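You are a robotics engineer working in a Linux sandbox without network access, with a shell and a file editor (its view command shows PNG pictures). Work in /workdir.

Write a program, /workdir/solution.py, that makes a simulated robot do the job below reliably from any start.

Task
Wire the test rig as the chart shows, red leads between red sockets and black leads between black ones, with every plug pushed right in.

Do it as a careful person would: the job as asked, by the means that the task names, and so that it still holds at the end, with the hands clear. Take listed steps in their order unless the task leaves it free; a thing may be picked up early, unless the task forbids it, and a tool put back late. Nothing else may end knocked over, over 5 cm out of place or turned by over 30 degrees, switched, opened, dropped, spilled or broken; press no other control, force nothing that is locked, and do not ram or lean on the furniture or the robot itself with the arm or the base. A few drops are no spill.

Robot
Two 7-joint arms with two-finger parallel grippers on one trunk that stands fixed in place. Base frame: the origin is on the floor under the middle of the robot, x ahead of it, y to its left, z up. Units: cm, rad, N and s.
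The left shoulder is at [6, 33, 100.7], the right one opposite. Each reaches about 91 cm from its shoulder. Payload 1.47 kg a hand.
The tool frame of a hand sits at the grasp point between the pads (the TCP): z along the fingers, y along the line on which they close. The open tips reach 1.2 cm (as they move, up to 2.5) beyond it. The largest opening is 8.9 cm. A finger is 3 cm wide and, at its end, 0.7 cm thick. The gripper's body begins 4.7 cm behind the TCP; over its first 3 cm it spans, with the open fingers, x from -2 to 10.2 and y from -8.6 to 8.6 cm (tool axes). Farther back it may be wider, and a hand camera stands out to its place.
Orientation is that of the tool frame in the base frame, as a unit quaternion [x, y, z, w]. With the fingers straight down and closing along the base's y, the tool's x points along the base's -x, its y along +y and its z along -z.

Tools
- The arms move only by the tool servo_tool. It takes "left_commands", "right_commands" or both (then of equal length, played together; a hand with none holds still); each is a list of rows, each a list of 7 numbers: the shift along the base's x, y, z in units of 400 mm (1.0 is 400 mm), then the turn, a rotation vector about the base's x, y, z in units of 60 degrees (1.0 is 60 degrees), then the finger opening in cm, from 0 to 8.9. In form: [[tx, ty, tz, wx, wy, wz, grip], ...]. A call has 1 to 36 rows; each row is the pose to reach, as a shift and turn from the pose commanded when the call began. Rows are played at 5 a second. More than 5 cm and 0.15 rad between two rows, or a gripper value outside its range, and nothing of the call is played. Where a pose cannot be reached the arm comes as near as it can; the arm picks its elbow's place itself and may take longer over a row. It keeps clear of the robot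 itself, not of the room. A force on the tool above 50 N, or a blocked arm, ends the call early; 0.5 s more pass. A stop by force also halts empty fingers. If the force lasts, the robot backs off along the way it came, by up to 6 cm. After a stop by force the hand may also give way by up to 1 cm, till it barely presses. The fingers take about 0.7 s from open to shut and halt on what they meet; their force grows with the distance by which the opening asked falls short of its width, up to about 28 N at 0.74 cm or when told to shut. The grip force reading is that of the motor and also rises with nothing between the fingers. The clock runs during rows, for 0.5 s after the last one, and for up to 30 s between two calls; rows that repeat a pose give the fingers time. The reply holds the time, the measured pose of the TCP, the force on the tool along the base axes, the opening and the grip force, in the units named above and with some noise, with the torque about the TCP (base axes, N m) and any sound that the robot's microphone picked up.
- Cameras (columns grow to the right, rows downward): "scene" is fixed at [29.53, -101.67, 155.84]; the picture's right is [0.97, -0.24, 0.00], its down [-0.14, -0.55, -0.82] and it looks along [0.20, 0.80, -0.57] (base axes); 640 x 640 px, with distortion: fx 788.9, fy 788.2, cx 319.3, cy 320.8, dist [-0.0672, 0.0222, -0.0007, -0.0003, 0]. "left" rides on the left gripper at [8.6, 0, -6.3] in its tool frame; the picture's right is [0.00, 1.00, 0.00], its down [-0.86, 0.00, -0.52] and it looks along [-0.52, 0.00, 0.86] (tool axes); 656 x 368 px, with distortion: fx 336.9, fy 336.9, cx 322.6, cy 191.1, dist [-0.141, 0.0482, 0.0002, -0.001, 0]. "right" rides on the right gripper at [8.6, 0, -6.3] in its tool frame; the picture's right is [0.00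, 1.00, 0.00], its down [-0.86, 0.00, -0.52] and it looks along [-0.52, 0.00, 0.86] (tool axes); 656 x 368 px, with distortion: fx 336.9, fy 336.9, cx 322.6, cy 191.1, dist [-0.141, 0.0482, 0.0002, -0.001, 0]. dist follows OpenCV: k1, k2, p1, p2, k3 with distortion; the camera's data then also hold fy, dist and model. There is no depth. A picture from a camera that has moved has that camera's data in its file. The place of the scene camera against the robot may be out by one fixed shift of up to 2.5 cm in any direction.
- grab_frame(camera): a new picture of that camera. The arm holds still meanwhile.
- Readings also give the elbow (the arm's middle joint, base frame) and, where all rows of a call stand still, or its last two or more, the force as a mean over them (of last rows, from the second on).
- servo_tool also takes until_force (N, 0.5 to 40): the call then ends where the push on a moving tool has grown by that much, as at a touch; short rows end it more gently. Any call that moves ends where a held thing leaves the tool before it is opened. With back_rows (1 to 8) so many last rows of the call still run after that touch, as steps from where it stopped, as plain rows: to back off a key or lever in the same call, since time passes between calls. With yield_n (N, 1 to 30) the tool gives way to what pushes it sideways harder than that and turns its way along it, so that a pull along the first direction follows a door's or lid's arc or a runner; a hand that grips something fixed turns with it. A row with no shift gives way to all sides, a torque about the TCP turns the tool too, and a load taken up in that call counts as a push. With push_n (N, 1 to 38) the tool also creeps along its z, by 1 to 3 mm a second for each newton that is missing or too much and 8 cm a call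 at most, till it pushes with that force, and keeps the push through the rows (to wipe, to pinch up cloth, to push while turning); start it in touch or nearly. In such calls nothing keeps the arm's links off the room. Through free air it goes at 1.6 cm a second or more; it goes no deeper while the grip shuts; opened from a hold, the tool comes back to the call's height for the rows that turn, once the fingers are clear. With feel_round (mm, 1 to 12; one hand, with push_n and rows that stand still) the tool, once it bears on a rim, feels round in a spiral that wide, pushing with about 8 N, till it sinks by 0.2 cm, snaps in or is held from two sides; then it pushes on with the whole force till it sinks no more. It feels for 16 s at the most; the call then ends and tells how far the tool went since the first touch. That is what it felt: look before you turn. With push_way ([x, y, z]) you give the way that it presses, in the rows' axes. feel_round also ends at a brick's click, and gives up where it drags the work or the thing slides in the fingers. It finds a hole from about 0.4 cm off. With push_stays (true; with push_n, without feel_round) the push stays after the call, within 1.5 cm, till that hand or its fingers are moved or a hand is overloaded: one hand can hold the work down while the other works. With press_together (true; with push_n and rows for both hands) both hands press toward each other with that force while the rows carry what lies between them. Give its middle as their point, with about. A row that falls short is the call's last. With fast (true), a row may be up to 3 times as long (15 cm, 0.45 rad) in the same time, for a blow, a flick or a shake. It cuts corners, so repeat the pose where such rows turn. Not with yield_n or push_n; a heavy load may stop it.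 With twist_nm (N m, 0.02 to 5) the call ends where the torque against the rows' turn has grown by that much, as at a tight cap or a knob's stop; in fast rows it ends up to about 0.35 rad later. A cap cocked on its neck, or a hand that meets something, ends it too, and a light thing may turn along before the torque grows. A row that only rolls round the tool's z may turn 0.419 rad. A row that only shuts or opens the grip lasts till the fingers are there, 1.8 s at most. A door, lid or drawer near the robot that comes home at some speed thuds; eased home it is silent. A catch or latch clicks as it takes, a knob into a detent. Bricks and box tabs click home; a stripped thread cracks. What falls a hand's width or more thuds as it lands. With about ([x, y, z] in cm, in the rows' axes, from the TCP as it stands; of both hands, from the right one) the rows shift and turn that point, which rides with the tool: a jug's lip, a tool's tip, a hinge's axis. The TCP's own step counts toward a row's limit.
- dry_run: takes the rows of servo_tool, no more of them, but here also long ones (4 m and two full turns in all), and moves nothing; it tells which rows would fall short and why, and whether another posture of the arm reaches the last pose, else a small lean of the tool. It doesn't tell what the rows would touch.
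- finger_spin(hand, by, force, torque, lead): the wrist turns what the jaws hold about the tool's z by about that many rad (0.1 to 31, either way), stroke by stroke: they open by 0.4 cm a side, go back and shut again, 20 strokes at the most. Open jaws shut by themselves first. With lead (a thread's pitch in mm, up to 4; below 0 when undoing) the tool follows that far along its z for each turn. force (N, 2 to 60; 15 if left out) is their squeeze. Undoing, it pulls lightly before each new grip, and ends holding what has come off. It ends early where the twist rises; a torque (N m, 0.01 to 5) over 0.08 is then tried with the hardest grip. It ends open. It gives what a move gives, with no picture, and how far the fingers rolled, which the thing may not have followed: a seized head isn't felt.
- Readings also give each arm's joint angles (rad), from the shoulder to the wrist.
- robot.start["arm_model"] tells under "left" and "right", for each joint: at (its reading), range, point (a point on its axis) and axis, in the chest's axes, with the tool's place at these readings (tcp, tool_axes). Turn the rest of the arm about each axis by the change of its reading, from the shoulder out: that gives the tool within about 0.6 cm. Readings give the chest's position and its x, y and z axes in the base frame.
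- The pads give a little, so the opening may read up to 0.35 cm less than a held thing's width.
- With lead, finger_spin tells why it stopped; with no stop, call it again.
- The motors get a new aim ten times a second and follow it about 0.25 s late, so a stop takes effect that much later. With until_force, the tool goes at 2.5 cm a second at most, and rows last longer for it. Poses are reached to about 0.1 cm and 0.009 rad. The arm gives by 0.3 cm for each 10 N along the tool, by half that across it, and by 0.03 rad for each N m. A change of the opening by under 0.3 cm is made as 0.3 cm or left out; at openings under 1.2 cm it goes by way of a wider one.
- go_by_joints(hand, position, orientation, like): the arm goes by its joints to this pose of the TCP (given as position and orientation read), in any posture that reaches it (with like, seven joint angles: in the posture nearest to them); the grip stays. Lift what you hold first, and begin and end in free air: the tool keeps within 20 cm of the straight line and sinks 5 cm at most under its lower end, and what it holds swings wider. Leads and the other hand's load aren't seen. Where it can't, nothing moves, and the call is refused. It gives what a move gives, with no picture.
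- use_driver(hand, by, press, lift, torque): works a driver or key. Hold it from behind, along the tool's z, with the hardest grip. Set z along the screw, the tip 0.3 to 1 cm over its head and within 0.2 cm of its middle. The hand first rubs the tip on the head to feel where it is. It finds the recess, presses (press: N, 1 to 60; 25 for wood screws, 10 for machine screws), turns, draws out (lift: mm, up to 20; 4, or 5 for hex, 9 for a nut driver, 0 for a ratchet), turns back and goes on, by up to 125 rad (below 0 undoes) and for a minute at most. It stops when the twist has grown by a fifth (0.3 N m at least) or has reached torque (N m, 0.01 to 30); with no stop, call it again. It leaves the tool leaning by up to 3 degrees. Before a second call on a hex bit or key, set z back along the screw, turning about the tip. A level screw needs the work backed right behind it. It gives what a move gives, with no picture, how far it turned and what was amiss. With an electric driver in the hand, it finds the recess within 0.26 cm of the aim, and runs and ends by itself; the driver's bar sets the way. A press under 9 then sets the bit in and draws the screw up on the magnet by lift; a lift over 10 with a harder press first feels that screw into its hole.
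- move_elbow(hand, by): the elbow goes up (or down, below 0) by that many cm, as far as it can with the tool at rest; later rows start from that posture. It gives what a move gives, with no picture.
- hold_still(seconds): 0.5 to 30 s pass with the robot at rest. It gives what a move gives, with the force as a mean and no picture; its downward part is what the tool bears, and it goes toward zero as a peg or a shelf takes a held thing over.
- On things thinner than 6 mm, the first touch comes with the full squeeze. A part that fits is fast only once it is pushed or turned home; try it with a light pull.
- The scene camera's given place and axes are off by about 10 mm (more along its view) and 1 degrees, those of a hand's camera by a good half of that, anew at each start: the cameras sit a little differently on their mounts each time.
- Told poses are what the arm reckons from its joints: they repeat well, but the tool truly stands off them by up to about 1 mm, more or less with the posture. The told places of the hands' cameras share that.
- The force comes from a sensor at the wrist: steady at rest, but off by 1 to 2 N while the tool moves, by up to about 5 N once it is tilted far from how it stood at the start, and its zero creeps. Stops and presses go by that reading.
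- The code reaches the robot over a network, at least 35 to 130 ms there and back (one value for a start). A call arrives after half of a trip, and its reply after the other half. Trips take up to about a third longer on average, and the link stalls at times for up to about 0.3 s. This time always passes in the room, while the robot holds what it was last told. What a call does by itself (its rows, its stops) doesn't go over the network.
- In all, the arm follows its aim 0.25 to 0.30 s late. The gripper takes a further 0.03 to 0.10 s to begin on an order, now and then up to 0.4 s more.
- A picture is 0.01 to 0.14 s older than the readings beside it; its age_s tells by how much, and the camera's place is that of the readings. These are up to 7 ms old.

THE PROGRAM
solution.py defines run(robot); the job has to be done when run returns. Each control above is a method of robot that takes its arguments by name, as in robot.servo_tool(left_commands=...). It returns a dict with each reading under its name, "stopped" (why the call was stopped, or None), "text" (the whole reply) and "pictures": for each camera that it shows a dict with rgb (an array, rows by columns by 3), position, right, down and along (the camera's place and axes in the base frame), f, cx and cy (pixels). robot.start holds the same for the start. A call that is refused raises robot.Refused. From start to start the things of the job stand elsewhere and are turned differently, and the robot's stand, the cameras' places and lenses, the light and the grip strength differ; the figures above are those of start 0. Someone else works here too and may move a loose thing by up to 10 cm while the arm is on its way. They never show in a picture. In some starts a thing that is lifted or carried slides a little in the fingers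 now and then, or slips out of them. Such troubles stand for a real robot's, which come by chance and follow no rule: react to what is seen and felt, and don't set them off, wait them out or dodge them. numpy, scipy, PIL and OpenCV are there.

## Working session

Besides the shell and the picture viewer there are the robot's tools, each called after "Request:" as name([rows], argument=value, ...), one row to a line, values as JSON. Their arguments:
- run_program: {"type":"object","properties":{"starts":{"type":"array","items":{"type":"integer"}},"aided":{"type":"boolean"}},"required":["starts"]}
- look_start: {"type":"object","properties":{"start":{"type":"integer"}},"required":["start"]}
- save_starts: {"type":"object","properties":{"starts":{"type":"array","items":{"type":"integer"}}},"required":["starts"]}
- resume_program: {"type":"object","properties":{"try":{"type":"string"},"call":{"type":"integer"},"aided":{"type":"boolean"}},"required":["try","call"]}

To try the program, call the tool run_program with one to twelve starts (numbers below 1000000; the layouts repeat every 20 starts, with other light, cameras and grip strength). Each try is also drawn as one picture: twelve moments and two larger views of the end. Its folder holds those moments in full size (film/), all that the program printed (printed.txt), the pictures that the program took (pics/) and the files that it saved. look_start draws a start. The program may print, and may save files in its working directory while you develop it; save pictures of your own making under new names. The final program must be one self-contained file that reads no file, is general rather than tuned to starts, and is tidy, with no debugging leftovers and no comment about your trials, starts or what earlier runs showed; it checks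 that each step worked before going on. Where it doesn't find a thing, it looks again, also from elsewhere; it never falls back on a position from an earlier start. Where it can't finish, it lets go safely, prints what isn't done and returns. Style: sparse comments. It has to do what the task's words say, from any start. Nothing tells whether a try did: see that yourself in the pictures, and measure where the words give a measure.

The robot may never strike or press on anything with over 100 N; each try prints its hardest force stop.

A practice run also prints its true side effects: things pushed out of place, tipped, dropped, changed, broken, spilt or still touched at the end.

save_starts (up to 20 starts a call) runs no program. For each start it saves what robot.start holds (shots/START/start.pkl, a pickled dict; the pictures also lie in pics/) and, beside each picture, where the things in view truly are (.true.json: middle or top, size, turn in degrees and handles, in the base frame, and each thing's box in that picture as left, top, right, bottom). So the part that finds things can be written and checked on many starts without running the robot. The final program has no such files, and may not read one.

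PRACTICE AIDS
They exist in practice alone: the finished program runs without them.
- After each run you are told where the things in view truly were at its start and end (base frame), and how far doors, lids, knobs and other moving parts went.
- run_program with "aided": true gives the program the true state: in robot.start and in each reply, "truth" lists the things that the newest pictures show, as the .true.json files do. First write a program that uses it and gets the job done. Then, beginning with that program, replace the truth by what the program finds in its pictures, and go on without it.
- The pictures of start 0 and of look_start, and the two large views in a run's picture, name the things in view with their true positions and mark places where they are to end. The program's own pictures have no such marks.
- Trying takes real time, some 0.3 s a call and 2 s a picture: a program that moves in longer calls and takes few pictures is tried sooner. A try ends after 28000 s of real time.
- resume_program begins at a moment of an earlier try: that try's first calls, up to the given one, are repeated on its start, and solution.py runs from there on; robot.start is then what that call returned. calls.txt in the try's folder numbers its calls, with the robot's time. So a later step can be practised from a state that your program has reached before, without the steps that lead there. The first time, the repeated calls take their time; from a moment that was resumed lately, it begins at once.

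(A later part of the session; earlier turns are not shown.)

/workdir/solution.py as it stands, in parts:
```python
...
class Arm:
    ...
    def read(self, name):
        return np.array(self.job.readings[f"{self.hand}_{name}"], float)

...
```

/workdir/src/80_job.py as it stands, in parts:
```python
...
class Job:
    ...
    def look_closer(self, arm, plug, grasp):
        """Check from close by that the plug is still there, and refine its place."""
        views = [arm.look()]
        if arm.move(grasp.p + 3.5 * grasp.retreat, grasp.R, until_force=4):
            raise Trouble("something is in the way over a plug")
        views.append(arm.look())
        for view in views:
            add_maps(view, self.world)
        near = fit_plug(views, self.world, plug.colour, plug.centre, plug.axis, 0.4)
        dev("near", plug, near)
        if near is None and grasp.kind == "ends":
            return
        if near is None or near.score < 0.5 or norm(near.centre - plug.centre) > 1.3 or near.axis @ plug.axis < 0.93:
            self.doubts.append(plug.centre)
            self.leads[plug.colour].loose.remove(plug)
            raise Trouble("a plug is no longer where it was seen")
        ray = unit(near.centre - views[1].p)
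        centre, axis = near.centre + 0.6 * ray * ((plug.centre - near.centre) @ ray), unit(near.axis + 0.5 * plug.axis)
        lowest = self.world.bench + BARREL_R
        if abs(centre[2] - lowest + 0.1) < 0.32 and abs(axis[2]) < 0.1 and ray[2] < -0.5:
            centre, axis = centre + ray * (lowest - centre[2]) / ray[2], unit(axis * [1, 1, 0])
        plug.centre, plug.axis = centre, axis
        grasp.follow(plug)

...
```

```bash
cd /workdir && cat src/60_arm.py; cat src/57_pairing.py; cat dev/ev.sh dev/seg.sh
```

```text
# ---------------------------------------------------------------- moving

class Trouble(Exception):
    """A step that did not work; the job takes another look and tries again."""


class Missing(Trouble):
    """Something was not found; the next look is taken from elsewhere."""


class Arm:
    def __init__(self, job, hand):
        self.job, self.hand, self.world = job, hand, job.world
        start = job.robot.start
        self.kin = Kinematics(start["arm_model"][hand], np.array(start["chest position"], float))
        self.mount = np.zeros(6)
        self.grip = float(np.clip(self.read("gripper_width"), 0, WIDE))
        self.other, self.parked, self.mishaps, self.bad_postures = None, self.q, 0, []

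    def read(self, name):
        return np.array(self.job.readings[f"{self.hand}_{name}"], float)

    @property
    def q(self):
        return self.read("joint angles")

    @property
    def pose(self):
        return self.read("position"), Rotation.from_quat(self.read("orientation")).as_matrix()

    @property
    def width(self):
        return float(self.read("gripper_width"))

    def look(self):
        picture = self.job.call("grab_frame", camera=self.hand)["pictures"][self.hand]
        return View(picture, self.mount, self.hand, self.width)

    def clearance(self, Q, planning=False):
        """For each posture, the room left round the links, round the hand, and to standing cords.

        In planning, the other arm is taken to be parked and the fingers to be nearly shut.
        """
        balls = self.kin.balls(Q.reshape(-1, 7), RELEASE if planning else self.grip)
        over_bench = self.world.bench_distance(balls) + np.where(np.arange(len(BALL_RADII)) < LINKS, -1.5, 0.4)
        room = np.min([self.world.upright_distance(balls), self.world.rig_distance(balls), over_bench], 0)
        for arm, girth in ((self, 6.5), (self.other, 12.5 if self.hand == "right" else 7.5)):
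            post = segment_distance(balls[:, 8:], arm.kin.shoulder - 30 * UP, arm.kin.shoulder + 3 * UP)
            room[:, 8:] = np.minimum(room[:, 8:], post - girth)
        theirs = cKDTree(self.other.kin.balls(self.other.parked if planning else self.other.q, WIDE)[0, :LINKS + 5])
        room = np.minimum(room, theirs.query(balls, distance_upper_bound=30)[0] - 7.5) - BALL_RADII
        bulky = slice(9, LINKS + len(BODY_BALLS) + 4)
        cords = self.world.cord_distance(balls[:, bulky]) - BALL_RADII[bulky]
        return [part.min(1).reshape(Q.shape[:-1]) for part in (room[:, :LINKS], room[:, LINKS:], cords)]

    def comfort(self, Q):
        """A cost that grows near joint limits and obstacles."""
        return 6 * np.maximum(0.55 - self.kin.margin(Q), 0) + 0.35 * np.maximum(5 - self.clearance(Q)[0], 0)

    def postures(self, p, R, planning=False):
        """Clear postures that reach the pose."""
        Q, ok = self.kin.solve(np.r_[self.q[None], self.kin.seeds(p)], p, R)
        for bad in self.bad_postures:
            ok &= np.abs(Q - bad).max(1) > 0.4
        Q = Q[ok & (self.kin.margin(Q) > 0.15)]
        if not len(Q):
            return Q
        links, hand, _ = self.clearance(Q, planning)
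        elbow = self.kin.forward(Q)[2][:, 3]
        Q = Q[(links > 1.2) & (hand > 0.3) & (elbow[:, 2] > self.kin.shoulder[2] + 3)]
        return Q[[i for i in range(len(Q)) if not (np.abs(Q[:i] - Q[i]).max(1) < 0.25).any()]]

    def rows(self, poses):
        p0, R0 = self.pose
        rows, last = [], np.zeros(3)
        for p, R in poses:
            w = turn_between(R0, R)
            last = min((w, w - 2 * np.pi * unit(w)), key=lambda option: norm(option - last))
            rows.append([*map(float, np.r_[(p - p0) / 40, last / (np.pi / 3)]), self.grip])
        return {f"{self.hand}_commands": rows}

    def can_follow(self, waypoints):
        """Ask the controller whether it would reach all of a path."""
        for size in np.arange(1, 6, 0.5):
            poses = interpolate([self.pose] + waypoints, 5 * size, 0.2 * size)
            if len(poses) <= 36:
                break
        try:
            return "fall short" not in self.job.robot.dry_run(**self.rows(poses))["text"]
        except self.job.robot.Refused:
            return True

    def play(self, poses, grip=None, **options):
        """Go through the poses; the reason is returned if the move was stopped."""
        if grip is not None:
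            self.grip = float(grip)
        for first in range(0, len(poses), 36):
            some = poses[first:first + 36]
            try:
                reply = self.job.call("servo_tool", **self.rows(some), **options)
            except self.job.robot.Refused as refusal:
                return str(refusal)
            if reply["stopped"]:
                return reply["stopped"]
            if norm(some[-1][0] - self.pose[0]) > 1.5:
                return "the arm fell short"
        return None

    def move(self, p, R=None, grip=None, step=3.0, **options):
        goal = (np.array(p, float), self.pose[1] if R is None else R)
        return self.play(interpolate([self.pose, goal], step), grip, **options)

    def feel_through(self, waypoints, force=5.0):
        """Go through waypoints and stop at a touch. Legs are short, since the force's zero drifts with tilt."""
        for p, R in interpolate([self.pose] + list(waypoints), 40.0, 0.7):
            stopped = self.move(p, R, step=1.5, until_force=force)
            if stopped:
                return stopped
        return None

    def get_clear(self):
        """Raise the hand from among the plugs and cords, trying other ways out where it meets something."""
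        for attempt in range(8):
            p, R = self.pose
            rise = self.world.bench + 17 - self.kin.balls(self.q, self.grip)[0, LINKS:, 2].min()
            if rise < 1.5:
                return
            asides = [0 * UP, -3 * R[:, 2], -4 * AHEAD, 3 * R[:, 1], -3 * R[:, 1], -8 * AHEAD, 2 * R[:, 2]]
            routes = [[(p + aside, R), (p + aside + rise * UP, R)] for aside in asides]
            safe = [route for route in routes if self.end_of(interpolate([self.pose] + route)) is not None] or routes
            if self.feel_through(safe[attempt % len(safe)]):
                self.move(self.pose[0] + 2 * unit(p - self.pose[0]), until_force=5)

    def set_grip(self, grip):
        if grip != self.grip:
            self.play([self.pose], grip)

    def end_of(self, poses, hand_room=0.3):
        """The posture in which the tool path would end; None if it can't be followed safely."""
        path, ok = self.kin.follow(self.q[None], [p for p, _ in poses], [R for _, R in poses])
        path = np.r_[self.q[None], path[:, 0]]
        links, hand, cords = self.clearance(path)
        margin = self.kin.margin(path)
        if (ok[0] and margin.min() > min(0.12, margin[0] - 0.02) and links.min() > min(1.0, links[0] - 0.2)
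                and hand.min() > min(hand_room, hand[0] - 0.2) and cords.min() > min(0.5, cords[[0, -1]].min() - 1)):
            return path[-1]
        return None

    def joint_route(self, goal):
        """Joint waypoints to a posture that keep the hand well over the bench; None if none is found."""
        def rooms(Q):
            height = self.kin.balls(Q, self.grip)[:, LINKS:, 2] - self.world.bench
            return np.array([part.min() for part in self.clearance(Q)] + [height.min()])

        def clear(a, b):
            return (rooms(np.linspace(a, b, int(np.abs(b - a).max() / 0.08) + 2)) > need).all()

        ends = np.array([self.q, goal])
        need = np.minimum([1.5, 3.0, 1.5, 20.0], rooms(ends) - [0.3, 0.3, 0.5, 1.0])
        if clear(*ends):
            return ends
        random = np.random.default_rng(0)
        for spread in np.linspace(0.1, 0.8, 250):
            via = np.clip(ends.mean(0) + spread * random.normal(size=7), self.kin.low + 0.3, self.kin.high - 0.3)
            if (rooms(via[None]) > need).all() and clear(ends[0], via) and clear(via, ends[1]):
                return np.array([ends[0], via, ends[1]])
        return None

    def hop(self, q):
        p, R = (x[0] for x in self.kin.forward(q)[:2])
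        try:
            return not self.job.call("go_by_joints", hand=self.hand, position=p.tolist(), like=q.tolist(),
                                     orientation=Rotation.from_matrix(R).as_quat().tolist())["stopped"]
        except self.job.robot.Refused:
            return False

    def take_posture(self, goal):
        """Go to a posture in short hops, and plan anew where the controller takes another one on the way."""
        for _ in range(3):
            route = self.joint_route(goal)
            if route is None:
                break
            hops = []
            for a, b in zip(route[:-1], route[1:]):
                count = int(np.max(np.abs(b - a) / [1.1, 0.8, 1.1, 0.8, 1.2, 1.0, 3.2])) + 1
                hops += list(np.linspace(a, b, count + 1)[1:])
            for q in hops:
                if not self.hop(q):
                    return False
                if q is hops[-1]:
                    return True
                if np.abs(self.q - q).max() > 0.3:
                    break
        return False

    def go(self, poses):
        """Bring the empty hand to the handiest of some poses in free air; False if it reaches none."""
        lines = []
        for rank, (p, R) in enumerate(poses):
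            angle = norm(turn_between(self.pose[1], R))
            if angle < 2.0:
                line = interpolate([self.pose, (p, R)], 4.0, 0.13)
                end = self.end_of(line, 2.5)
                if end is not None:
                    lines.append((self.comfort(end[None])[0] + 0.4 * angle + 0.12 * rank, line))
        lines.sort(key=lambda option: option[0])
        if lines and lines[0][0] < 1.8:
            return self.play(lines[0][1]) is None
        found = [(rank, q) for rank, (p, R) in enumerate(poses) for q in self.postures(p, R)]
        if found:
            ranks, Q = map(np.array, zip(*found))
            cost = (self.comfort(Q) + 0.4 * norm(Q - self.q) + 0.12 * ranks
                    + 0.5 * np.abs(Q[:, 4]) + 0.3 * np.abs(Q[:, 2]))
            start = self.q
            if any(self.take_posture(q) for q in Q[np.argsort(cost)[:3]]):
                return True
            if np.abs(self.q - start).max() > 0.02:
                return False
        return bool(lines) and self.play(lines[0][1]) is None

    def look_from(self, eye, target, yaws=(0, 0.4, -0.4, 0.8, -0.8, 1.3, -1.3)):
        """A picture of `target` from `eye`, its top toward one of the yaws; None if out of reach."""
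        eye = np.array(eye, float)
        along = unit(np.asarray(target, float) - eye)
        rotations = [frame(along, np.cross(along, heading(yaw))) @ CAMERA_AXES.T for yaw in yaws]
        return self.look() if self.go([(eye - R @ CAMERA_PLACE, R) for R in rotations]) else None

    def park(self):
        """Hold the hand high over the shoulder, out of the other arm's way."""
        p = self.kin.shoulder + [38, -1 if self.hand == "left" else -8, 36]
        poses = [(p, turn(roll * ahead) @ frame(ahead, UP)) for ahead in [unit([1, 0, -0.6])] for roll in (0, 0.8, -0.8)]
        if norm(self.pose[0] - p) > 2 and self.go(poses):
            self.parked = self.q
def support(views, world, colour, path):
    """The share of a cord's path that the views bear out, of what they can see of it."""
    seen = np.array([visibility(view, world, colour, path) for view in views])
    value = np.array([view.sample(view.cord_map[colour], path) for view in views])
    clear = seen.sum(0) > 1.5
    return float(np.mean((seen * value).sum(0)[clear] / seen.sum(0)[clear] > 0.3)) if clear.sum() > 3 else 1.0


def best_pairs(ends, weights):
    """The pairing of some of the ends with the greatest total weight."""
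    if len(ends) < 2:
        return 0.0, []
    first, rest = ends[0], ends[1:]
    best = best_pairs(rest, weights)
    for other in rest:
        weight = weights.get(frozenset((first, other)), 0)
        if weight > 0:
            total, pairs = best_pairs([end for end in rest if end is not other], weights)
            if total + weight > best[0]:
                best = (total + weight, pairs + [(first, other)])
    return best


def lies_over(views, world, red, black):
    """Where two cords cross on the bench: above 0 if the red one is on top, below 0 if the black one is."""
    fine = [np.array([np.interp(np.arange(0, len(cord) - 1, 0.125), np.arange(len(cord)), column)
                      for column in cord.T]).T for cord in (red, black)]
    gaps = cKDTree(fine[1][:, :2]).query(fine[0][:, :2])[0]
    votes = 0
    for i in np.flatnonzero((gaps < 0.15) & (gaps == ndimage.minimum_filter1d(gaps, 25))):
        piece = fine[0][max(i - 14, 0):i + 15]
        side = unit(np.cross(piece[-1] - piece[0], UP))
        band = piece[:, None] + np.linspace(-0.35, 0.35, 7)[:, None] * side
        dips = []
        for view in views:
            if visibility(view, world, "red", piece).min() > 0.9:
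                rgb = view.sample(view.rgb, band).astype(float)
                glow = (rgb[..., 0] - rgb[..., 1]).max(1)
                dips.append(glow.min() / max(np.percentile(glow, 70), 1))
        if dips:
            dev("crossing", piece[len(piece) // 2], np.array(dips))
            votes += 1 if np.median(dips) > 0.6 else -1
    return votes


class Leads:
    """What is known of the plugs of one colour, and of which two share a cord."""

    def __init__(self, colour, world):
        self.colour, self.world = colour, world
        self.loose, self.seated = [], {}

    def open_ends(self):
        return [plug for port, plug in self.seated.items() if PARTNER[port] not in self.seated]

    def free_leads(self):
        """The plugs of each lead that has no end in a socket."""
        groups = []
        for plug in self.loose:
            if plug.mate is None:
                groups.append([plug])
            elif plug.mate.port is None and [plug.mate, plug] not in groups:
                groups.append([plug, plug.mate])
        return groups

    def seat(self, plug, port):
        self.loose.remove(plug)
        plug.port, plug.cord, self.seated[port] = port, None, plug
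        self.world.filled.add((port, self.colour))

    def unseat(self, plug):
        self.world.filled.remove((plug.port, self.colour))
        del self.seated[plug.port]

    def in_sight(self, views, point):
        return sum(visibility(view, self.world, self.colour, point[None])[0] for view in views) > 1.5

    def is_empty(self, views, socket):
        """Whether at least two slanting views show the bare top where a plug in this socket would be."""
        covered = []
        for view in views:
            side = unit(np.cross(view.p - socket, UP))
            barrel = socket + np.array([z * UP + w * side for z in (1.5, 1.9, 2.3, 2.7) for w in (-0.4, 0, 0.4)])
            if unit(view.p - socket)[2] < 0.9 and norm(view.p - socket) < 48 and view.sample(view.free, barrel).min() > 0.99:
                maps = [*view.plug_map.values(), *view.cord_map.values()]
                covered.append(np.max([view.sample(image, barrel) for image in maps], 0).mean())
        dev("covered", self.colour, covered)
        return len(covered) >= 2 and max(covered) < 0.4

    def update(self, views):
        for port, plug in list(self.seated.items()):
            socket = self.world.sockets[port, self.colour]
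            plug.centre, plug.axis = socket + BARREL_L / 2 * UP, -UP
            if self.is_empty(views, socket):
                print(f"The {self.colour} plug is no longer in {port}.")
                self.unseat(plug)
        most = len(PORTS) + 3 - len(self.seated)
        fresh = [plug for plug in find_plugs(views, self.world, self.colour) if plug.score > 0.55][:most]
        kept = []
        for old in self.loose:
            same = [new for new in fresh if norm(new.centre - old.centre) < 1.2 and new.axis @ old.axis > 0.85]
            sight = sum(visibility(view, self.world, self.colour, np.array([old.tail, old.tip])).min() > 0.9
                        and norm(view.p - old.centre) < 46 for view in views)
            if same:
                fresh.remove(same[0])
                if sight >= 2 or same[0].score > old.score:
                    old.centre, old.axis, old.score = same[0].centre, same[0].axis, same[0].score
            if same or sight < 2:
                kept.append(old)
        self.loose = sorted(kept + fresh, key=lambda plug: -plug.score)[:most]
        self.pair(views, fresh)
        for a, b in CHART:
            if a in self.seated and b in self.seated:
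                self.follow_arch(views, self.seated[a], self.seated[b])

    def follow_arch(self, views, a, b):
        """Trace the cord of a finished lead, from both ends where it can't be followed all the way."""
        ends = [end for end in (a, b) if self.in_sight(views, end.tail)]
        if all(end.cord is not None and support(views, self.world, self.colour, end.cord) > 0.8 for end in ends):
            return
        for end in ends:
            other = b if end is a else a
            arrivals, end.cord = trace(views, self.world, end, [other] + self.loose)
            dev("arch", end, other, arrivals)
            if other in arrivals:
                end.cord, other.cord = arrivals[other][1], arrivals[other][1][::-1]
                return

    def pair(self, views, fresh):
        ends = self.open_ends() + self.loose
        weights, cords = {}, {}
        for a, b in itertools.combinations(ends, 2):
            gap = norm(a.tail - b.tail)
            if gap < CORD_LENGTH + 3 and not (a.port and b.port):
                weight = sum(np.clip((plug.score - 0.65) * 5, -0.6, 0.4) for plug in (a, b))
                side_by_side = gap < 6.5 and a.axis @ b.axis > 0.8 and a.centre[2] < self.world.bench + 2
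                weight += 0.8 * side_by_side + 0.5 * (a.mate is b) * min(a.surety, 4)
                weights[frozenset((a, b))] = weight + 0.6 * (b in fresh and a.mate is not None and a.mate not in ends)
        for plug in ends:
            if plug.cord is not None and plug.mate in ends and support(views, self.world, self.colour, plug.cord) > 0.8:
                continue
            if not self.in_sight(views, plug.tail):
                continue
            arrivals, cords[plug] = trace(views, self.world, plug, [end for end in ends if end is not plug])
            for end, (fit, path) in arrivals.items():
                if fit > 0.12 and frozenset((plug, end)) in weights:
                    weights[frozenset((plug, end))] += 1.5 + 3 * fit
                    cords[plug, end] = path
        total, pairs = best_pairs(ends, weights)
        for plug in ends:
            plug.mate, plug.surety, plug.cord = None, 0.0, cords.get(plug, plug.cord)
        for a, b in pairs:
            a.mate, b.mate = b, a
            a.surety = b.surety = total - best_pairs(ends, {**weights, frozenset((a, b)): 0})[0]
            for one, other in ((a, b), (b, a)):
                if (one, other) in cords:
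                    one.cord, other.cord = cords[one, other], cords[one, other][::-1]
        self.loose = [plug for plug in self.loose if plug.mate is not None or plug.score > 0.66]


# ---------------------------------------------------------------- the held plug

def fit_held(view, pose, centre, axis):
    """The held plug's centre and axis in the tool frame, from the edges seen between the fingers.

    Its distance from the camera can't be seen and is kept. Also returns how clear the edges were.
    """
    p, R = pose
    image = np.log(cv2.GaussianBlur(view.rgb.astype(np.float32), (0, 0), 0.6) + 12)
    eye, side = (view.p - p) @ R, np.eye(3)[1]
    tip = centre + axis * (BARREL_L / 2 + PIN_L)
    ray = unit(tip - eye)
    down = np.cross(ray, side)

    def edges(shift, tilt, lateral):
        a = turn(tilt[:, None] * side) @ axis
        c = tip + shift[:, None] * down + lateral[:, None] * side - a * (BARREL_L / 2 + PIN_L)
        near = np.cross(a, side)

        def contrast(along, rims, across_way):
            """Rims are (toward the camera, sideways); across_way is (down, sideways) for each."""
            rims, across_way = np.array(rims), np.array(across_way)
            points = (c + along * a)[:, None] + rims[:, :1] * near[:, None] + rims[:, 1:] * side
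            gap = 0.045 * (across_way[:, :1] * down + across_way[:, 1:] * side)
            lower, upper = (view.project(p + (points + way * gap) @ R.T)[0] for way in (1, -1))
            return ((lookup(image, lower) - lookup(image, upper)) * view.inside(lower, 0)[..., None]).mean(1)

        def arc(radius, angles):
            return ([[radius * np.cos(t), radius * np.sin(t)] for t in angles],
                    [[np.cos(t), 0.85 * np.sin(t)] for t in angles])

        front = contrast(BARREL_L / 2, *arc(BARREL_R, (-0.9, -0.7, -0.5, 0.5, 0.7, 0.9)))
        rear = contrast(-BARREL_L / 2, *arc(BARREL_R, (-0.7, -0.45, -0.2, 0, 0.2, 0.45, 0.7)))
        pin = contrast(BARREL_L / 2 + PIN_L - 0.1, *arc(PIN_R - 0.03, (-1.5, -0.9, -0.3, 0.3, 0.9, 1.5)))
        clear = np.sqrt(1.2 * np.tanh(np.maximum(np.c_[front[:, 1:].mean(1), -rear[:, 0], pin[:, 2]], 0) / 1.2))
        # The barrel's side is smooth, so an edge across it speaks against the pose.
        rough = np.max([np.abs(contrast(along, *arc(BARREL_R, (-0.4, 0, 0.4)))).max(1)
                        for along in np.arange(-1.1, 1.15, 0.14)], 0)
        return clear.sum(1) - 1.5 * rough - 0.8 * tilt ** 2 - 0.15 * shift ** 2 - 2 * lateral ** 2, c, a, clear

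    best = np.zeros(3)
    for spans, counts in (((1.4, 0.45, 0.12), (95, 31, 3)), ((0.05, 0.04, 0.08), (9, 9, 9))):
        grid = np.meshgrid(*[middle + np.linspace(-s, s, n) for middle, s, n in zip(best, spans, counts)])
        grid = np.array([g.ravel() for g in grid])
        score, centres, axes, clear = edges(*grid)
        i = int(score.argmax())
        best = grid[:, i]
    return centres[i], axes[i], clear[i]


def find_hole(view, socket, reach=0.6):
    """The socket's hole, a dark spot in a bright ring, near where it should be; and how clear it is."""
    if not view.inside(view.project(socket)[0], 8):
        return socket, 0.0
    level = np.log(view.rgb[..., 1].astype(np.float32) + 12)
    grid = level_grid(-reach, reach, -reach, reach, 0, 0.025).reshape(-1, 3) + socket
    spokes = np.array([heading(t) for t in np.arange(12) * np.pi / 6])
    hole, ring, cap = (view.sample(level, grid[:, None] + r * spokes) for r in (0.1, 0.28, 0.48))
    score = np.sort(ring - 0.7 * hole - 0.3 * cap, 1)[:, :9].mean(1)
    score[~view.inside(view.project(grid)[0], 7)] = 0
    return grid[score.argmax()], float(score.max())


#!/bin/sh
# main events of a run: dev/ev.sh 013_start0
awk '/^  #[0-9]/{n=$1; if ($0 ~ /stopped|refused/ && $0 !~ /push_n/ && $0 !~ /until_force.: [34]}/) print substr($0,1,110); next} /^(PLAN|SHIFT)/{print n, substr($0,1,112); next} /^(OUT-|LOW-|HIGH-|The |Not done|SURVEY|LAY|TRACK.*MOVED|  # refused)/{print n, substr($0,1,120); next} /^SEEN/{printf "[%s seen %s] ", n, $2} /^PUSHED/{if ($3!="True") print n, $0}' runs/$1/log.txt
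#!/bin/sh
# dev/seg.sh run 'PLAN WOOFER r' from-pattern nlines : the log after the last such plan, from a pattern on
awk -v a="$2" -v b="$3" -v n="$4" 'index($0,a)==1{s=NR} {L[NR]=$0} END{for(i=s;i<=NR;i++) if (index(L[i],b)==1){for(j=i;j<i+n;j++) print L[j]; exit}}' runs/$1/log.txt | sed 's/ real[0-9]*//; s/ q\[[^]]*\]//; s/, .about.: \[[^]]*\]//; s/until_force/uf/'
```

```bash
cd /workdir && cat src/50_world.py src/55_leads.py
```

```text
# ---------------------------------------------------------------- the rig and the room

# Each unit: its ports, its top's extent about them (back, front, left, right) and its height.
UNITS = ((PORTS[:1], (10.6, 3.4, 14.3, 5.5), 6.3),
         (PORTS[1:4], (8.6, 3.4, 13.3, 13.5), 5.8),
         (PORTS[4:], (13.6, 3.4, 13.3, 14.6), 7.8))
NOMINAL_BENCH = 74.0


class Unit:
    """One box of the rig. Its frame lies in its top, amid its sockets."""
    CELL, MARGIN = 0.15, 80

    def __init__(self, ports, extent, height, sockets):
        keys = list(itertools.product(ports, COLOURS))
        places = np.array([sockets[key] for key in keys])
        back, front, left, right = extent
        self.low, self.high = np.array([-front, -right, -height]), np.array([back, left, 0.0])
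        side = places[0] - places[-1]
        self.put(places.mean(0), np.arctan2(-side[0], side[1]))
        self.local = dict(zip(keys, (places - self.middle) @ self.axes * [1, 1, 0]))
        self.pattern = None

    def put(self, middle, yaw):
        self.middle, self.yaw, self.axes = middle, yaw, turn(yaw * UP)

    def sockets(self):
        return {key: self.middle + self.axes @ place for key, place in self.local.items()}

    def top_view(self, views):
        """The fine detail in the plane of the top, seen from straight above."""
        rim = self.CELL * self.MARGIN
        grid = level_grid(self.low[0] - rim, self.high[0] + rim, self.low[1] - rim, self.high[1] + rim, 0, self.CELL)
        points = self.middle + grid @ self.axes.T
        total, weight = np.zeros((2,) + grid.shape[:2], np.float32)
        for view in views:
            seen = (view.sample(view.free, points) > 0.99).astype(np.float32)
            level = np.log(view.sample(view.rgb[..., 1].astype(np.float32), points) + 20)
            around = cv2.GaussianBlur(level * seen, (0, 0), 4) / (cv2.GaussianBlur(seen, (0, 0), 4) + 1e-4)
            seen *= (30 / np.maximum(norm(points - view.p), 20)) ** 4
            total += seen * np.clip(cv2.GaussianBlur(level, (0, 0), 0.7) - around, -0.4, 0.4)
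            weight += seen
        return total / (weight + 0.05)

    def learn(self, views):
        self.pattern = self.top_view(views)[self.MARGIN:-self.MARGIN, self.MARGIN:-self.MARGIN].copy()

    def track(self, views):
        """Find the top's print again; True if the unit has moved."""
        image, m = self.top_view(views), self.MARGIN
        image += np.random.default_rng(0).normal(0, 0.01, image.shape).astype(np.float32)
        pivot = tuple(float(m - self.low[k] / self.CELL) for k in (1, 0))

        def match(angle):
            turned = cv2.warpAffine(image, cv2.getRotationMatrix2D(pivot, -np.degrees(angle), 1), image.shape[::-1])
            return cv2.matchTemplate(turned, self.pattern, cv2.TM_CCOEFF_NORMED)

        angle = max(np.arange(-0.54, 0.55, 0.03), key=lambda a: match(a).max())
        angle = max(angle + np.arange(-0.024, 0.025, 0.006), key=lambda a: match(a).max())
        scores, here = match(angle), match(0)[m - 1:m + 2, m - 1:m + 2].max()
        shift = np.r_[np.array(np.unravel_index(scores.argmax(), scores.shape)) - m, 0] * self.CELL
        dev("track", self, scores.max(), here, shift, angle)
        if scores.max() < max(0.42, here + 0.25):
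            return False
        self.put(self.middle + turn((self.yaw + angle) * UP) @ shift, self.yaw + angle)
        return True


class World:
    def __init__(self):
        self.bench, self.wall, self.row = NOMINAL_BENCH, 200.0, 55.0
        self.chart_x, self.front = 200.0, 0.0
        self.units, self.sockets, self.filled = [], {}, set()
        self.arches = np.zeros((0, 3))

    def set_rig(self, sockets, views):
        self.units = [Unit(*shape, sockets) for shape in UNITS]
        for box in self.units:
            box.learn(views)
            self.sockets.update(box.sockets())
        self.bench = float(np.mean([box.middle[2] + box.low[2] for box in self.units]))
        self.row = self.units[1].middle[0]
        self.chart_x, self.front = self.row + 12, self.row - 21

    def track(self, views, units):
        """Follow those of the units that have moved; True if there are any."""
        moved = [box for box in units if box.track(views)]
        for box in moved:
            self.sockets.update(box.sockets())
        return bool(moved)

    def unit_of(self, key):
        return next(box for box in self.units if key in box.local)

    def socket_under(self, plug):
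        """The place of the socket that a plug stands in, if any."""
        for place in self.sockets.values():
            if plug.axis[2] < -0.9 and norm((plug.centre - place)[:2]) < 0.7 and 0.8 < plug.centre[2] - place[2] < 3.0:
                return place
        return None

    @property
    def plugged(self):
        return [self.sockets[key] for key in sorted(self.filled)]

    def rig_distance(self, points):
        d = np.full(points.shape[:-1], 99.0)
        for box in self.units:
            d = np.minimum(d, box_distance((points - box.middle) @ box.axes, box.low, box.high))
        return d

    def bench_distance(self, points):
        return np.maximum(points[..., 2] - self.bench, self.row - 27 - points[..., 0])

    def upright_distance(self, points):
        """To the wall, the chart, the robot's mast and the seated plugs."""
        x, y, z = points[..., 0], points[..., 1], points[..., 2]
        chart = np.maximum(0.9 * (self.chart_x - x) + 0.4 * (z - self.bench), z - self.bench - 32)
        d = np.minimum(np.minimum(self.wall - y, np.hypot(x + 9, y) - 4), chart)
        for place in self.plugged:
            d = np.minimum(d, segment_distance(points, place, place + 4 * UP) - BARREL_R)
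        return d

    def cord_distance(self, points):
        """To the cords that stand up from the sockets."""
        rising = [place + z * UP for place in self.plugged for z in (4, 7)]
        if not rising:
            return np.full(points.shape[:-1], 20.0)
        return np.minimum(cKDTree(np.r_[self.arches, rising]).query(points, distance_upper_bound=20)[0], 20)

    def dark_sides(self, view):
        """The pixels that show the black sides of the amplifier and the crossover."""
        mask = np.zeros(view.rgb.shape[:2], np.uint8)
        steps = np.linspace(0, 1, 12)[:, None]
        for box in self.units[:2]:
            (x0, y0, z0), (x1, y1, _) = box.low, box.high
            rim = box.middle + np.array([[x0, y0, 0], [x0, y1, 0], [x1, y1, 0], [x1, y0, 0]]) @ box.axes.T
            for a, b in zip(rim, np.roll(rim, -1, 0)):
                if np.dot(np.cross(UP, b - a), view.p - a) > -3:
                    top = a + steps * (b - a)
                    uv = view.project(np.array([top, top + z0 * UP]))[0]
                    for i in range(len(steps) - 1):
                        quad = np.r_[uv[0, i:i + 2], uv[1, i:i + 2][::-1]]
                        if quad.min() > -900:
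                            cv2.fillPoly(mask, [quad.round().astype(np.int32)], 1)
        return mask

    def hidden(self, eye, points):
        """Whether a unit stands between the eye and each point."""
        out = np.zeros(points.shape[:-1], bool)
        for box in self.units:
            o, d = (eye - box.middle) @ box.axes, (points - eye) @ box.axes
            d = np.where(np.abs(d) < 1e-6, 1e-6, d)
            t0, t1 = (box.low - o) / d, (box.high - 0.25 - o) / d
            enter = np.minimum(t0, t1).max(-1)
            out |= (enter < np.maximum(t0, t1).min(-1)) & (enter > 0) & (enter < 1)
        return out


def find_wall(views, world):
    """Where the bench's wood gives way to the wall at its left end."""
    out = world.sockets["OUT", "red"]
    cell, start = 0.25, out[1] + 8
    grid = level_grid(out[0] - 21, out[0] - 7, start, start + 24, world.bench, cell)
    edges = []
    for view in views:
        seen = view.sample(view.free, grid) > 0.99
        rgb = view.sample(view.rgb, grid).astype(float) + 8
        warmth = np.ma.median(np.ma.array(np.log(rgb[..., 0] / rgb[..., 2]), mask=~seen), 0).filled(0)
        steps = [(np.median(warmth[i - 10:i]) - np.median(warmth[i:i + 10]) + warmth[i - 1] - warmth[i + 1])
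                 * (seen[:, i - 10:i + 10].mean(0).min() > 0.4) for i in range(10, len(warmth) - 10)]
        if max(steps) > 0.15:
            edges.append(start + cell * (10 + int(np.argmax(steps))))
    return float(np.median(edges)) if edges else None


# ---------------------------------------------------------------- plugs and leads

CORD_LENGTH, CORD_STEP = 40.0, 0.8


class Plug:
    def __init__(self, colour, centre, axis, score=1.0):
        self.colour, self.centre, self.axis, self.score = colour, centre, axis, score
        self.port, self.mate, self.surety, self.cord, self.under = None, None, 0.0, None, set()

    @property
    def tail(self):
        return self.centre - self.axis * (BARREL_L / 2 + SLEEVE_L)

    @property
    def tip(self):
        return self.centre + self.axis * (BARREL_L / 2 + PIN_L)


def disc(radius):
    size = 2 * int(round(radius)) + 1
    return cv2.getStructuringElement(cv2.MORPH_ELLIPSE, (size, size))


def add_maps(view, world):
    """How red, black and golden each pixel is, and where each colour could be told at all."""
    if hasattr(view, "cord_map"):
        return
    rgb = cv2.GaussianBlur(view.rgb.astype(np.float32), (0, 0), 0.7)
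    scale = view.scale = view.focal[0] * abs(view.R[2, 2]) ** 0.5 / (view.p[2] - world.bench - 1)
    tint = redness(rgb)
    red = np.clip((tint - np.clip(np.median(tint), 0, 0.12) - 0.08) / 0.24, 0, 1)
    level = np.log(rgb.max(-1) + 10)
    around = cv2.morphologyEx(cv2.GaussianBlur(level, (0, 0), 1), cv2.MORPH_CLOSE, disc(1.5 * scale))
    not_red = 1 - np.clip(2 * red, 0, 1)
    black = np.clip((around - level - 0.15) / 0.6, 0, 1) * not_red
    matt = cv2.morphologyEx(level, cv2.MORPH_OPEN, disc(max(1, 0.17 * scale)))
    solid = np.clip((around - matt - 0.2) / 0.45, 0, 1) * not_red
    yellow = (rgb[..., 1] - rgb[..., 2]) / (rgb[..., 1] + rgb[..., 2] + 16)
    gold = np.clip((yellow - cv2.morphologyEx(yellow, cv2.MORPH_OPEN, disc(0.6 * scale)) - 0.03) / 0.12, 0, 1)
    lit = np.clip((around - np.percentile(around, 60) + 1.15) / 0.3, 0, 1).astype(np.float32)
    lit = cv2.erode(lit, disc(0.15 * scale))
    view.cord_map = {"red": cv2.GaussianBlur(red, (0, 0), 0.09 * scale),
                     "black": cv2.GaussianBlur(black, (0, 0), 0.09 * scale)}
    view.plug_map = {"red": cv2.GaussianBlur(np.clip(1.3 * red, 0, 1), (0, 0), 0.07 * scale),
                     "black": cv2.GaussianBlur(solid, (0, 0), 0.07 * scale)}
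    view.thick_map = {c: cv2.GaussianBlur(view.plug_map[c], (0, 0), 0.45 * scale) for c in COLOURS}
    view.gold_map = cv2.GaussianBlur(gold * not_red, (0, 0), 0.08 * scale)
    clear = 1 - cv2.dilate(world.dark_sides(view), disc(0.2 * scale)).astype(np.float32)
    view.open_map = {"red": view.free, "black": view.free * clear * np.maximum(lit, np.clip(2 * black, 0, 1))}


def visibility(view, world, colour, points):
    return view.sample(view.open_map[colour], points) * ~world.hidden(view.p, points)


def plug_fit(view, colour, centres, axes, band):
    """How well plugs at these poses explain the picture, about 1 at best."""
    ray = unit(centres - view.p)
    slant = np.abs((ray * axes).sum(-1, keepdims=True))
    side = unit(np.cross(ray, axes))
    along = np.cross(side, ray)
    upright = np.sqrt(1 - np.minimum(slant, 1) ** 2)
    half = BARREL_L / 2 * upright
    end = half + 0.75 * BARREL_R * slant
    one = np.ones_like(half)

    def mean(image, u, w):
        return view.sample(image, centres[:, None] + u[..., None] * along[:, None]
                           + (w * one)[..., None] * side[:, None]).mean(1)

    image = view.plug_map[colour]
    flank_u, flank_w = half * np.repeat([-0.85, -0.4, 0, 0.4, 0.85], 2), np.tile([-1, 1], 5)
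    flanks = mean(image, flank_u, flank_w * (BARREL_R - band)) - mean(image, flank_u, flank_w * (BARREL_R + band))
    nose_w, back_w = np.array([-0.4, 0.4]), np.array([-0.5, 0.5])
    nose = mean(image, np.tile(end - band, 2), nose_w) - mean(image, np.tile(end + band, 2), nose_w * 1.15)
    back = mean(image, np.tile(band - end, 2), back_w) - mean(image, np.tile(-end - band, 2), back_w * 1.2)
    sleeve = mean(image, -half - upright * np.array([0.5, 1.0, 1.5]), np.zeros(3))
    pin_u = half + upright * np.array([0.5, 0.8, 1.1, 1.4])
    pin = mean(view.gold_map, pin_u, np.zeros(4)) - 0.4 * mean(image, pin_u, np.zeros(4))
    return 0.45 * flanks + 0.15 * nose + 0.1 * back + 0.12 * sleeve + 0.25 * pin


def fit_plug(views, world, colour, centre, axis=None, reach=0.5):
    """The plug that best explains the views near a place; None if too few of them see it."""
    ring = centre + np.r_[np.zeros((1, 3)), 1.2 * np.eye(3)[:2], -1.2 * np.eye(3)[:2]]
    weights = np.array([visibility(view, world, colour, ring).mean() ** 2 * view.scale ** 0.5 for view in views])
    order = [i for i in np.argsort(-weights)[:5] if weights[i] > 0.3 * views[i].scale ** 0.5]
    if len(order) < 2:
        return None
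    random = np.random.default_rng(1)

    def score(C, A, band):
        fits = np.array([plug_fit(views[i], colour, C, A, band) for i in order])
        sunk = np.maximum(world.bench + 0.5 - C[:, 2] + 1.2 * np.abs(A[:, 2]), 0)
        return weights[order] @ fits / weights[order].sum() - 0.3 * sunk - 0.02 * np.abs(A[:, 2])

    count = 700
    C = centre + random.normal(size=(count, 3)) * reach * [0.6, 0.6, 0.5]
    A = unit(random.normal(size=(count, 3)) * [1, 1, 0.6] if axis is None
             else axis + 0.25 * random.normal(size=(count, 3)))
    for spread, band in ((0.3, 0.3), (0.22, 0.28), (0.16, 0.25), (0.12, 0.22), (0.08, 0.2), (0.05, 0.2), (0.035, 0.2)):
        best = np.argsort(-score(C, A, band))[:24 if spread > 0.1 else 10]
        pick = np.r_[best, random.choice(best, 240)]
        noise = random.normal(size=(2, len(pick), 3)) * (np.arange(len(pick)) >= len(best))[:, None]
        C, A = C[pick] + spread * noise[0], unit(A[pick] + 0.7 * spread * noise[1])
    scores = score(C, A, 0.2)
    best = np.argsort(-scores)[:20]
    best = best[A[best] @ A[best[0]] > 0.9]
    return Plug(colour, C[best].mean(0), unit(A[best].mean(0)), float(scores.max()))


def find_plugs(views, world, colour):
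    """Loose plugs of one colour, the clearest first."""
    row = np.array(list(world.sockets.values()))
    heights = world.bench + np.arange(0.6, 13, 0.3)
    seeds = []
    for view in views:
        thick = view.thick_map[colour] * view.open_map[colour]
        peaks = np.argwhere((thick > 0.52) & (thick == ndimage.maximum_filter(thick, int(1.5 * view.scale))))
        if not len(peaks):
            continue
        rays = view.rays(peaks[:, ::-1])
        rays = rays[rays[:, 2] < -0.4]
        points = view.p + rays[:, None] * ((heights - view.p[2]) / rays[:, 2:])[..., None]
        others = [v for v in views if v is not view]
        seen = np.array([visibility(v, world, colour, points) for v in others])
        value = np.array([v.sample(v.thick_map[colour], points) for v in others])
        agree = (seen * value).sum(0) / (seen.sum(0) + 0.25) - 0.004 * (heights - world.bench)
        x, y, gap = points[..., 0], points[..., 1], world.rig_distance(points)
        agree[(gap < 0.35) | ((gap > 9) & (heights > world.bench + 4)) | (y > world.wall - 1)
              | (y < row[:, 1].min() - 16) | (x > world.chart_x - 2) | (x < world.front - 7)] = 0
        seeds += [(agree[i].max(), points[i, agree[i].argmax()]) for i in range(len(points))]
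    tried, plugs = [], []
    for strength, place in sorted(seeds, key=lambda seed: -seed[0]):
        near_socket = (norm((row - place)[:, :2]) < 1.1) & (place[2] - row[:, 2] < 0.5)
        seated = any(segment_distance(place, s, s + 3.5 * UP) < 1.3 for s in world.plugged)
        if strength < 0.42 or near_socket.any() or seated or any(norm(place - p) < 1.1 for p in tried):
            continue
        tried.append(place)
        plug = fit_plug(views, world, colour, place)
        if not plug or plug.score < 0.5 or any(norm(plug.centre - s - 1.4 * UP) < 1.3 for s in world.plugged):
            continue
        socket = world.socket_under(plug)
        if socket is not None:
            plugs.append(Plug(colour, np.r_[socket[:2], plug.centre[2]], -UP, plug.score))
        elif (world.rig_distance(np.array([plug.tail, plug.centre, plug.tip])) > [-0.1, 0.3, -0.4]).all():
            plugs.append(plug)
    kept = []
    for plug in sorted(plugs, key=lambda p: -p.score):
        if all(segment_distance(plug.centre, k.tail, k.tip) > 1.05 for k in kept):
            kept.append(plug)
    return kept


def trace(views, world, start, ends, width=160):
    """Follow the cord from a plug. Returns the best (score, path) to each end reached, and the best open path."""
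    colour, shortest = start.colour, CORD_LENGTH - (9 if start.port else 4)
    cone = np.array([(0, 0)] + [(a, b + a * 9) for a in (0.11, 0.25, 0.45, 0.8)
                                for b in np.arange(8) * np.pi / 4])
    bend, spin = cone.T
    paths, heads, totals = start.tail[None, None], -start.axis[None], np.zeros(1)
    arrivals, open_best = {}, (-np.inf, None)
    for n in range(1, int((CORD_LENGTH + 3.5) / CORD_STEP) + 1):
        u, v = across(heads)
        ways = (heads[:, None] * np.cos(bend)[:, None] + np.sin(bend)[:, None]
                * (u[:, None] * np.cos(spin)[:, None] + v[:, None] * np.sin(spin)[:, None]))
        points = paths[:, -1, None] + CORD_STEP * ways
        seen = np.array([visibility(view, world, colour, points) for view in views])
        value = np.array([view.sample(view.cord_map[colour], points) for view in views])
        gain = ((seen * value).sum(0) + 0.1) / (seen.sum(0) + 0.3) - 0.45
        buried = np.maximum(0.12 - np.minimum(points[..., 2] - world.bench + 3 * (points[..., 0] < world.front),
                                              world.rig_distance(points)), 0)
        # A cord turns in a tight hairpin over a seated plug.
        stiffness = np.full((len(paths), 1), 1.6)
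        for place in world.plugged:
            stiffness[norm(paths[:, -1] - place - 6.5 * UP) < 3.5] = 0.5
        score = totals[:, None] + gain - stiffness * bend ** 2 - 2 * buried - 0.5 * (points[..., 2] > world.bench + 19)
        order = np.argsort(-score.ravel())[:8 * width]
        parent, child = np.divmod(order, len(cone))
        points, ways, score = points[parent, child], ways[parent, child], score[parent, child]
        if n > 4:
            earlier = paths[parent, :-3]
            gaps = norm(earlier - points[:, None])
            nearest = gaps.argmin(1)
            tangent = unit(paths[parent, nearest + 1] - paths[parent, nearest])
            score = score - 0.9 * (gaps.min(1) < 0.55) * (np.abs((tangent * ways).sum(1)) > 0.85)
        order = np.argsort(-score)
        cells = np.c_[np.round(points[order] / [0.25, 0.25, 0.35]), np.round(ways[order] * 2.5)]
        order = order[np.sort(np.unique(cells, axis=0, return_index=True)[1])]
        # No one place may fill the beam, or a fork's other branch is lost.
        zone = np.unique(np.round(points[order] / 2.0), axis=0, return_inverse=True)[1].ravel()
        rank = np.array([np.cumsum(zone == z) * (zone == z) for z in range(zone.max() + 1)]).sum(0)
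        order = order[rank <= 28][:width]
        paths = np.concatenate([paths[parent[order]], points[order, None]], 1)
        heads, totals = ways[order], score[order]
        if totals[0] > open_best[0]:
            open_best = (totals[0], paths[0])
        if n * CORD_STEP >= shortest:
            for end in ends:
                miss = norm(paths[:, -1] - end.tail)
                fit = np.where((miss < 1.1) & (heads @ end.axis > 0.5), totals / n - 0.02 * miss, -np.inf)
                if fit.max() > arrivals.get(end, (-np.inf,))[0]:
                    arrivals[end] = (float(fit.max()), paths[fit.argmax()])
    return arrivals, open_best[1]
```

```bash
cd /workdir && python3 - <<'E'
import re
p='src/57_pairing.py'; s=open(p).read()
s=s.replace('''    def seat(self, plug, port):
        self.loose.remove(plug)
''','''    def forget(self, plug):
        self.loose = [other for other in self.loose if other is not plug]

    def seat(self, plug, port):
        self.forget(plug)
''')
open(p,'w').write(s)
p='src/80_job.py'; s=open(p).read()
s=s.replace("self.leads[plug.colour].loose.remove(plug)","self.leads[plug.colour].forget(plug)")
open(p,'w').write(s)
E
sh dev/build.sh; python3 -m pyflakes solution.py 2>/dev/null | head
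```

```text
built
```

Request:
run_program(starts=[103,104], aided=true)

```text
start 103: the program ran to its end; ended at 1683 s after 812 calls; force stops 1, the hardest at 50 N; side effects: none; picture: runs/025_start103/film.png
truly, at the start (base frame, cm): red test lead middle [45.4, 32.0, 74.4]; red banana plug middle [40.1, 43.7, 74.6], turned 16.0 degrees; red banana plug middle [44.6, 44.4, 74.7], turned -1.0 degrees; black test lead middle [48.0, 36.1, 74.3]; black banana plug middle [49.0, 48.7, 74.6], turned 166.0 degrees; black banana plug middle [53.0, 47.6, 74.6], turned 167.0 degrees; red test lead middle [48.2, 5.8, 74.3]; red banana plug middle [48.1, 18.4, 74.6], turned 130.0 degrees; red banana plug middle [52.2, 17.8, 74.6], turned 169.0 degrees; black test lead middle [36.5, 1.5, 74.1]; black banana plug middle [41.6, 13.1, 74.6], turned -34.0 degrees; black banana plug middle [45.1, 10.8, 74.6], turned -34.0 degrees; red test lead middle [42.6, -32.0, 74.3]; red banana plug middle [39.6, -19.8, 74.6], turned 133.0 degrees; red banana plug middle [43.7, -19.5, 74.6], turned -177.0 degrees; black test lead middle [47.5, -22.7, 74.3]
truly, at the end (base frame, cm): red test lead middle [58.8, 28.8, 80.6]; red banana plug middle [63.4, 36.0, 81.4], turned 109.0 degrees; red banana plug middle [59.4, 22.9, 80.9], turned -28.0 degrees; black test lead middle [59.4, 23.3, 81.8]; black banana plug middle [63.9, 32.7, 81.4], turned 96.0 degrees; black banana plug middle [59.7, 19.5, 80.8], turned 10.0 degrees; red test lead middle [59.1, -0.1, 82.6]; red banana plug middle [60.4, 14.0, 80.8], turned 102.0 degrees; red banana plug middle [61.4, -9.1, 82.8], turned -25.0 degrees; black test lead middle [59.4, -3.1, 83.7]; black banana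 plug middle [60.8, 10.6, 80.8], turned 89.0 degrees; black banana plug middle [61.0, -12.4, 82.8], turned 29.0 degrees; red test lead middle [59.6, -9.9, 84.1]; red banana plug middle [60.1, -22.5, 82.8], turned -41.0 degrees; red banana plug middle [61.4, 5.0, 80.8], turned -110.0 degrees; black test lead middle [58.5, -14.0, 83.4]
verdict ["HIGH ('OUT', 'red') 0.1", "HIGH ('IN', 'red') 0.1", "HIGH ('OUT', 'black') 0.1"] heights known 10 pulls 13 strokes 24 leant 0 troubles 4

start 104: the program ran to its end; ended at 1954 s after 972 calls; force stops 0; side effects: none; picture: runs/025_start104/film.png
truly, at the start (base frame, cm): red test lead middle [43.7, 20.5, 74.3]; red banana plug middle [42.4, 33.1, 74.6], turned 139.0 degrees; red banana plug middle [46.6, 32.8, 74.6], turned 175.0 degrees; black test lead middle [53.5, 29.5, 74.3]; black banana plug middle [47.8, 40.8, 74.6], turned -165.0 degrees; black banana plug middle [51.8, 42.1, 74.6], turned -164.0 degrees; red test lead middle [59.4, -11.6, 74.3]; red banana plug middle [56.9, -1.9, 74.6], turned -143.0 degrees; red banana plug middle [60.2, 0.7, 74.6], turned -144.0 degrees; black test lead middle [54.0, -5.2, 74.3]; black banana plug middle [51.1, 6.7, 74.6], turned -168.0 degrees; black banana plug middle [55.2, 7.6, 74.6], turned -168.0 degrees; red test lead middle [44.9, -27.4, 74.3]; red banana plug middle [42.7, -15.0, 74.6], turned 144.0 degrees; red banana plug middle [46.9, -15.0, 74.6], turned 179.0 degrees; black test lead middle [57.9, -33.2, 74.3]
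truly, at the end (base frame, cm): red test lead middle [65.7, 22.3, 81.6]; red banana plug middle [64.1, 29.8, 81.4], turned 159.0 degrees; red banana plug middle [67.6, 16.5, 80.9], turned -161.0 degrees; black test lead middle [64.2, 20.8, 81.2]; black banana plug middle [64.2, 26.4, 81.4], turned 19.0 degrees; black banana plug middle [67.8, 13.1, 80.9], turned 12.0 degrees; red test lead middle [65.4, -5.9, 82.6]; red banana plug middle [68.0, 7.5, 80.8], turned -12.0 degrees; red banana plug middle [67.3, -15.6, 82.8], turned -50.0 degrees; black test lead middle [65.5, -9.5, 82.3]; black banana plug middle [68.2, 4.1, 80.8], turned 111.0 degrees; black banana plug middle [67.3, -19.0, 82.9], turned -35.0 degrees; red test lead middle [65.9, -16.7, 84.6]; red banana plug middle [68.5, -1.5, 80.8], turned 59.0 degrees; red banana plug middle [67.4, -29.1, 82.8], turned -58.0 degrees; black test lead middle [64.8, -18.7, 84.8]
verdict ["HIGH ('OUT', 'red') 0.1", "HIGH ('IN', 'red') 0.1", "HIGH ('OUT', 'black') 0.1", "HIGH ('IN', 'black') 0.1", "HIGH ('WOOFER', 'black') 0.1"] heights known 10 pulls 19 strokes 28 leant 0 troubles 13
```

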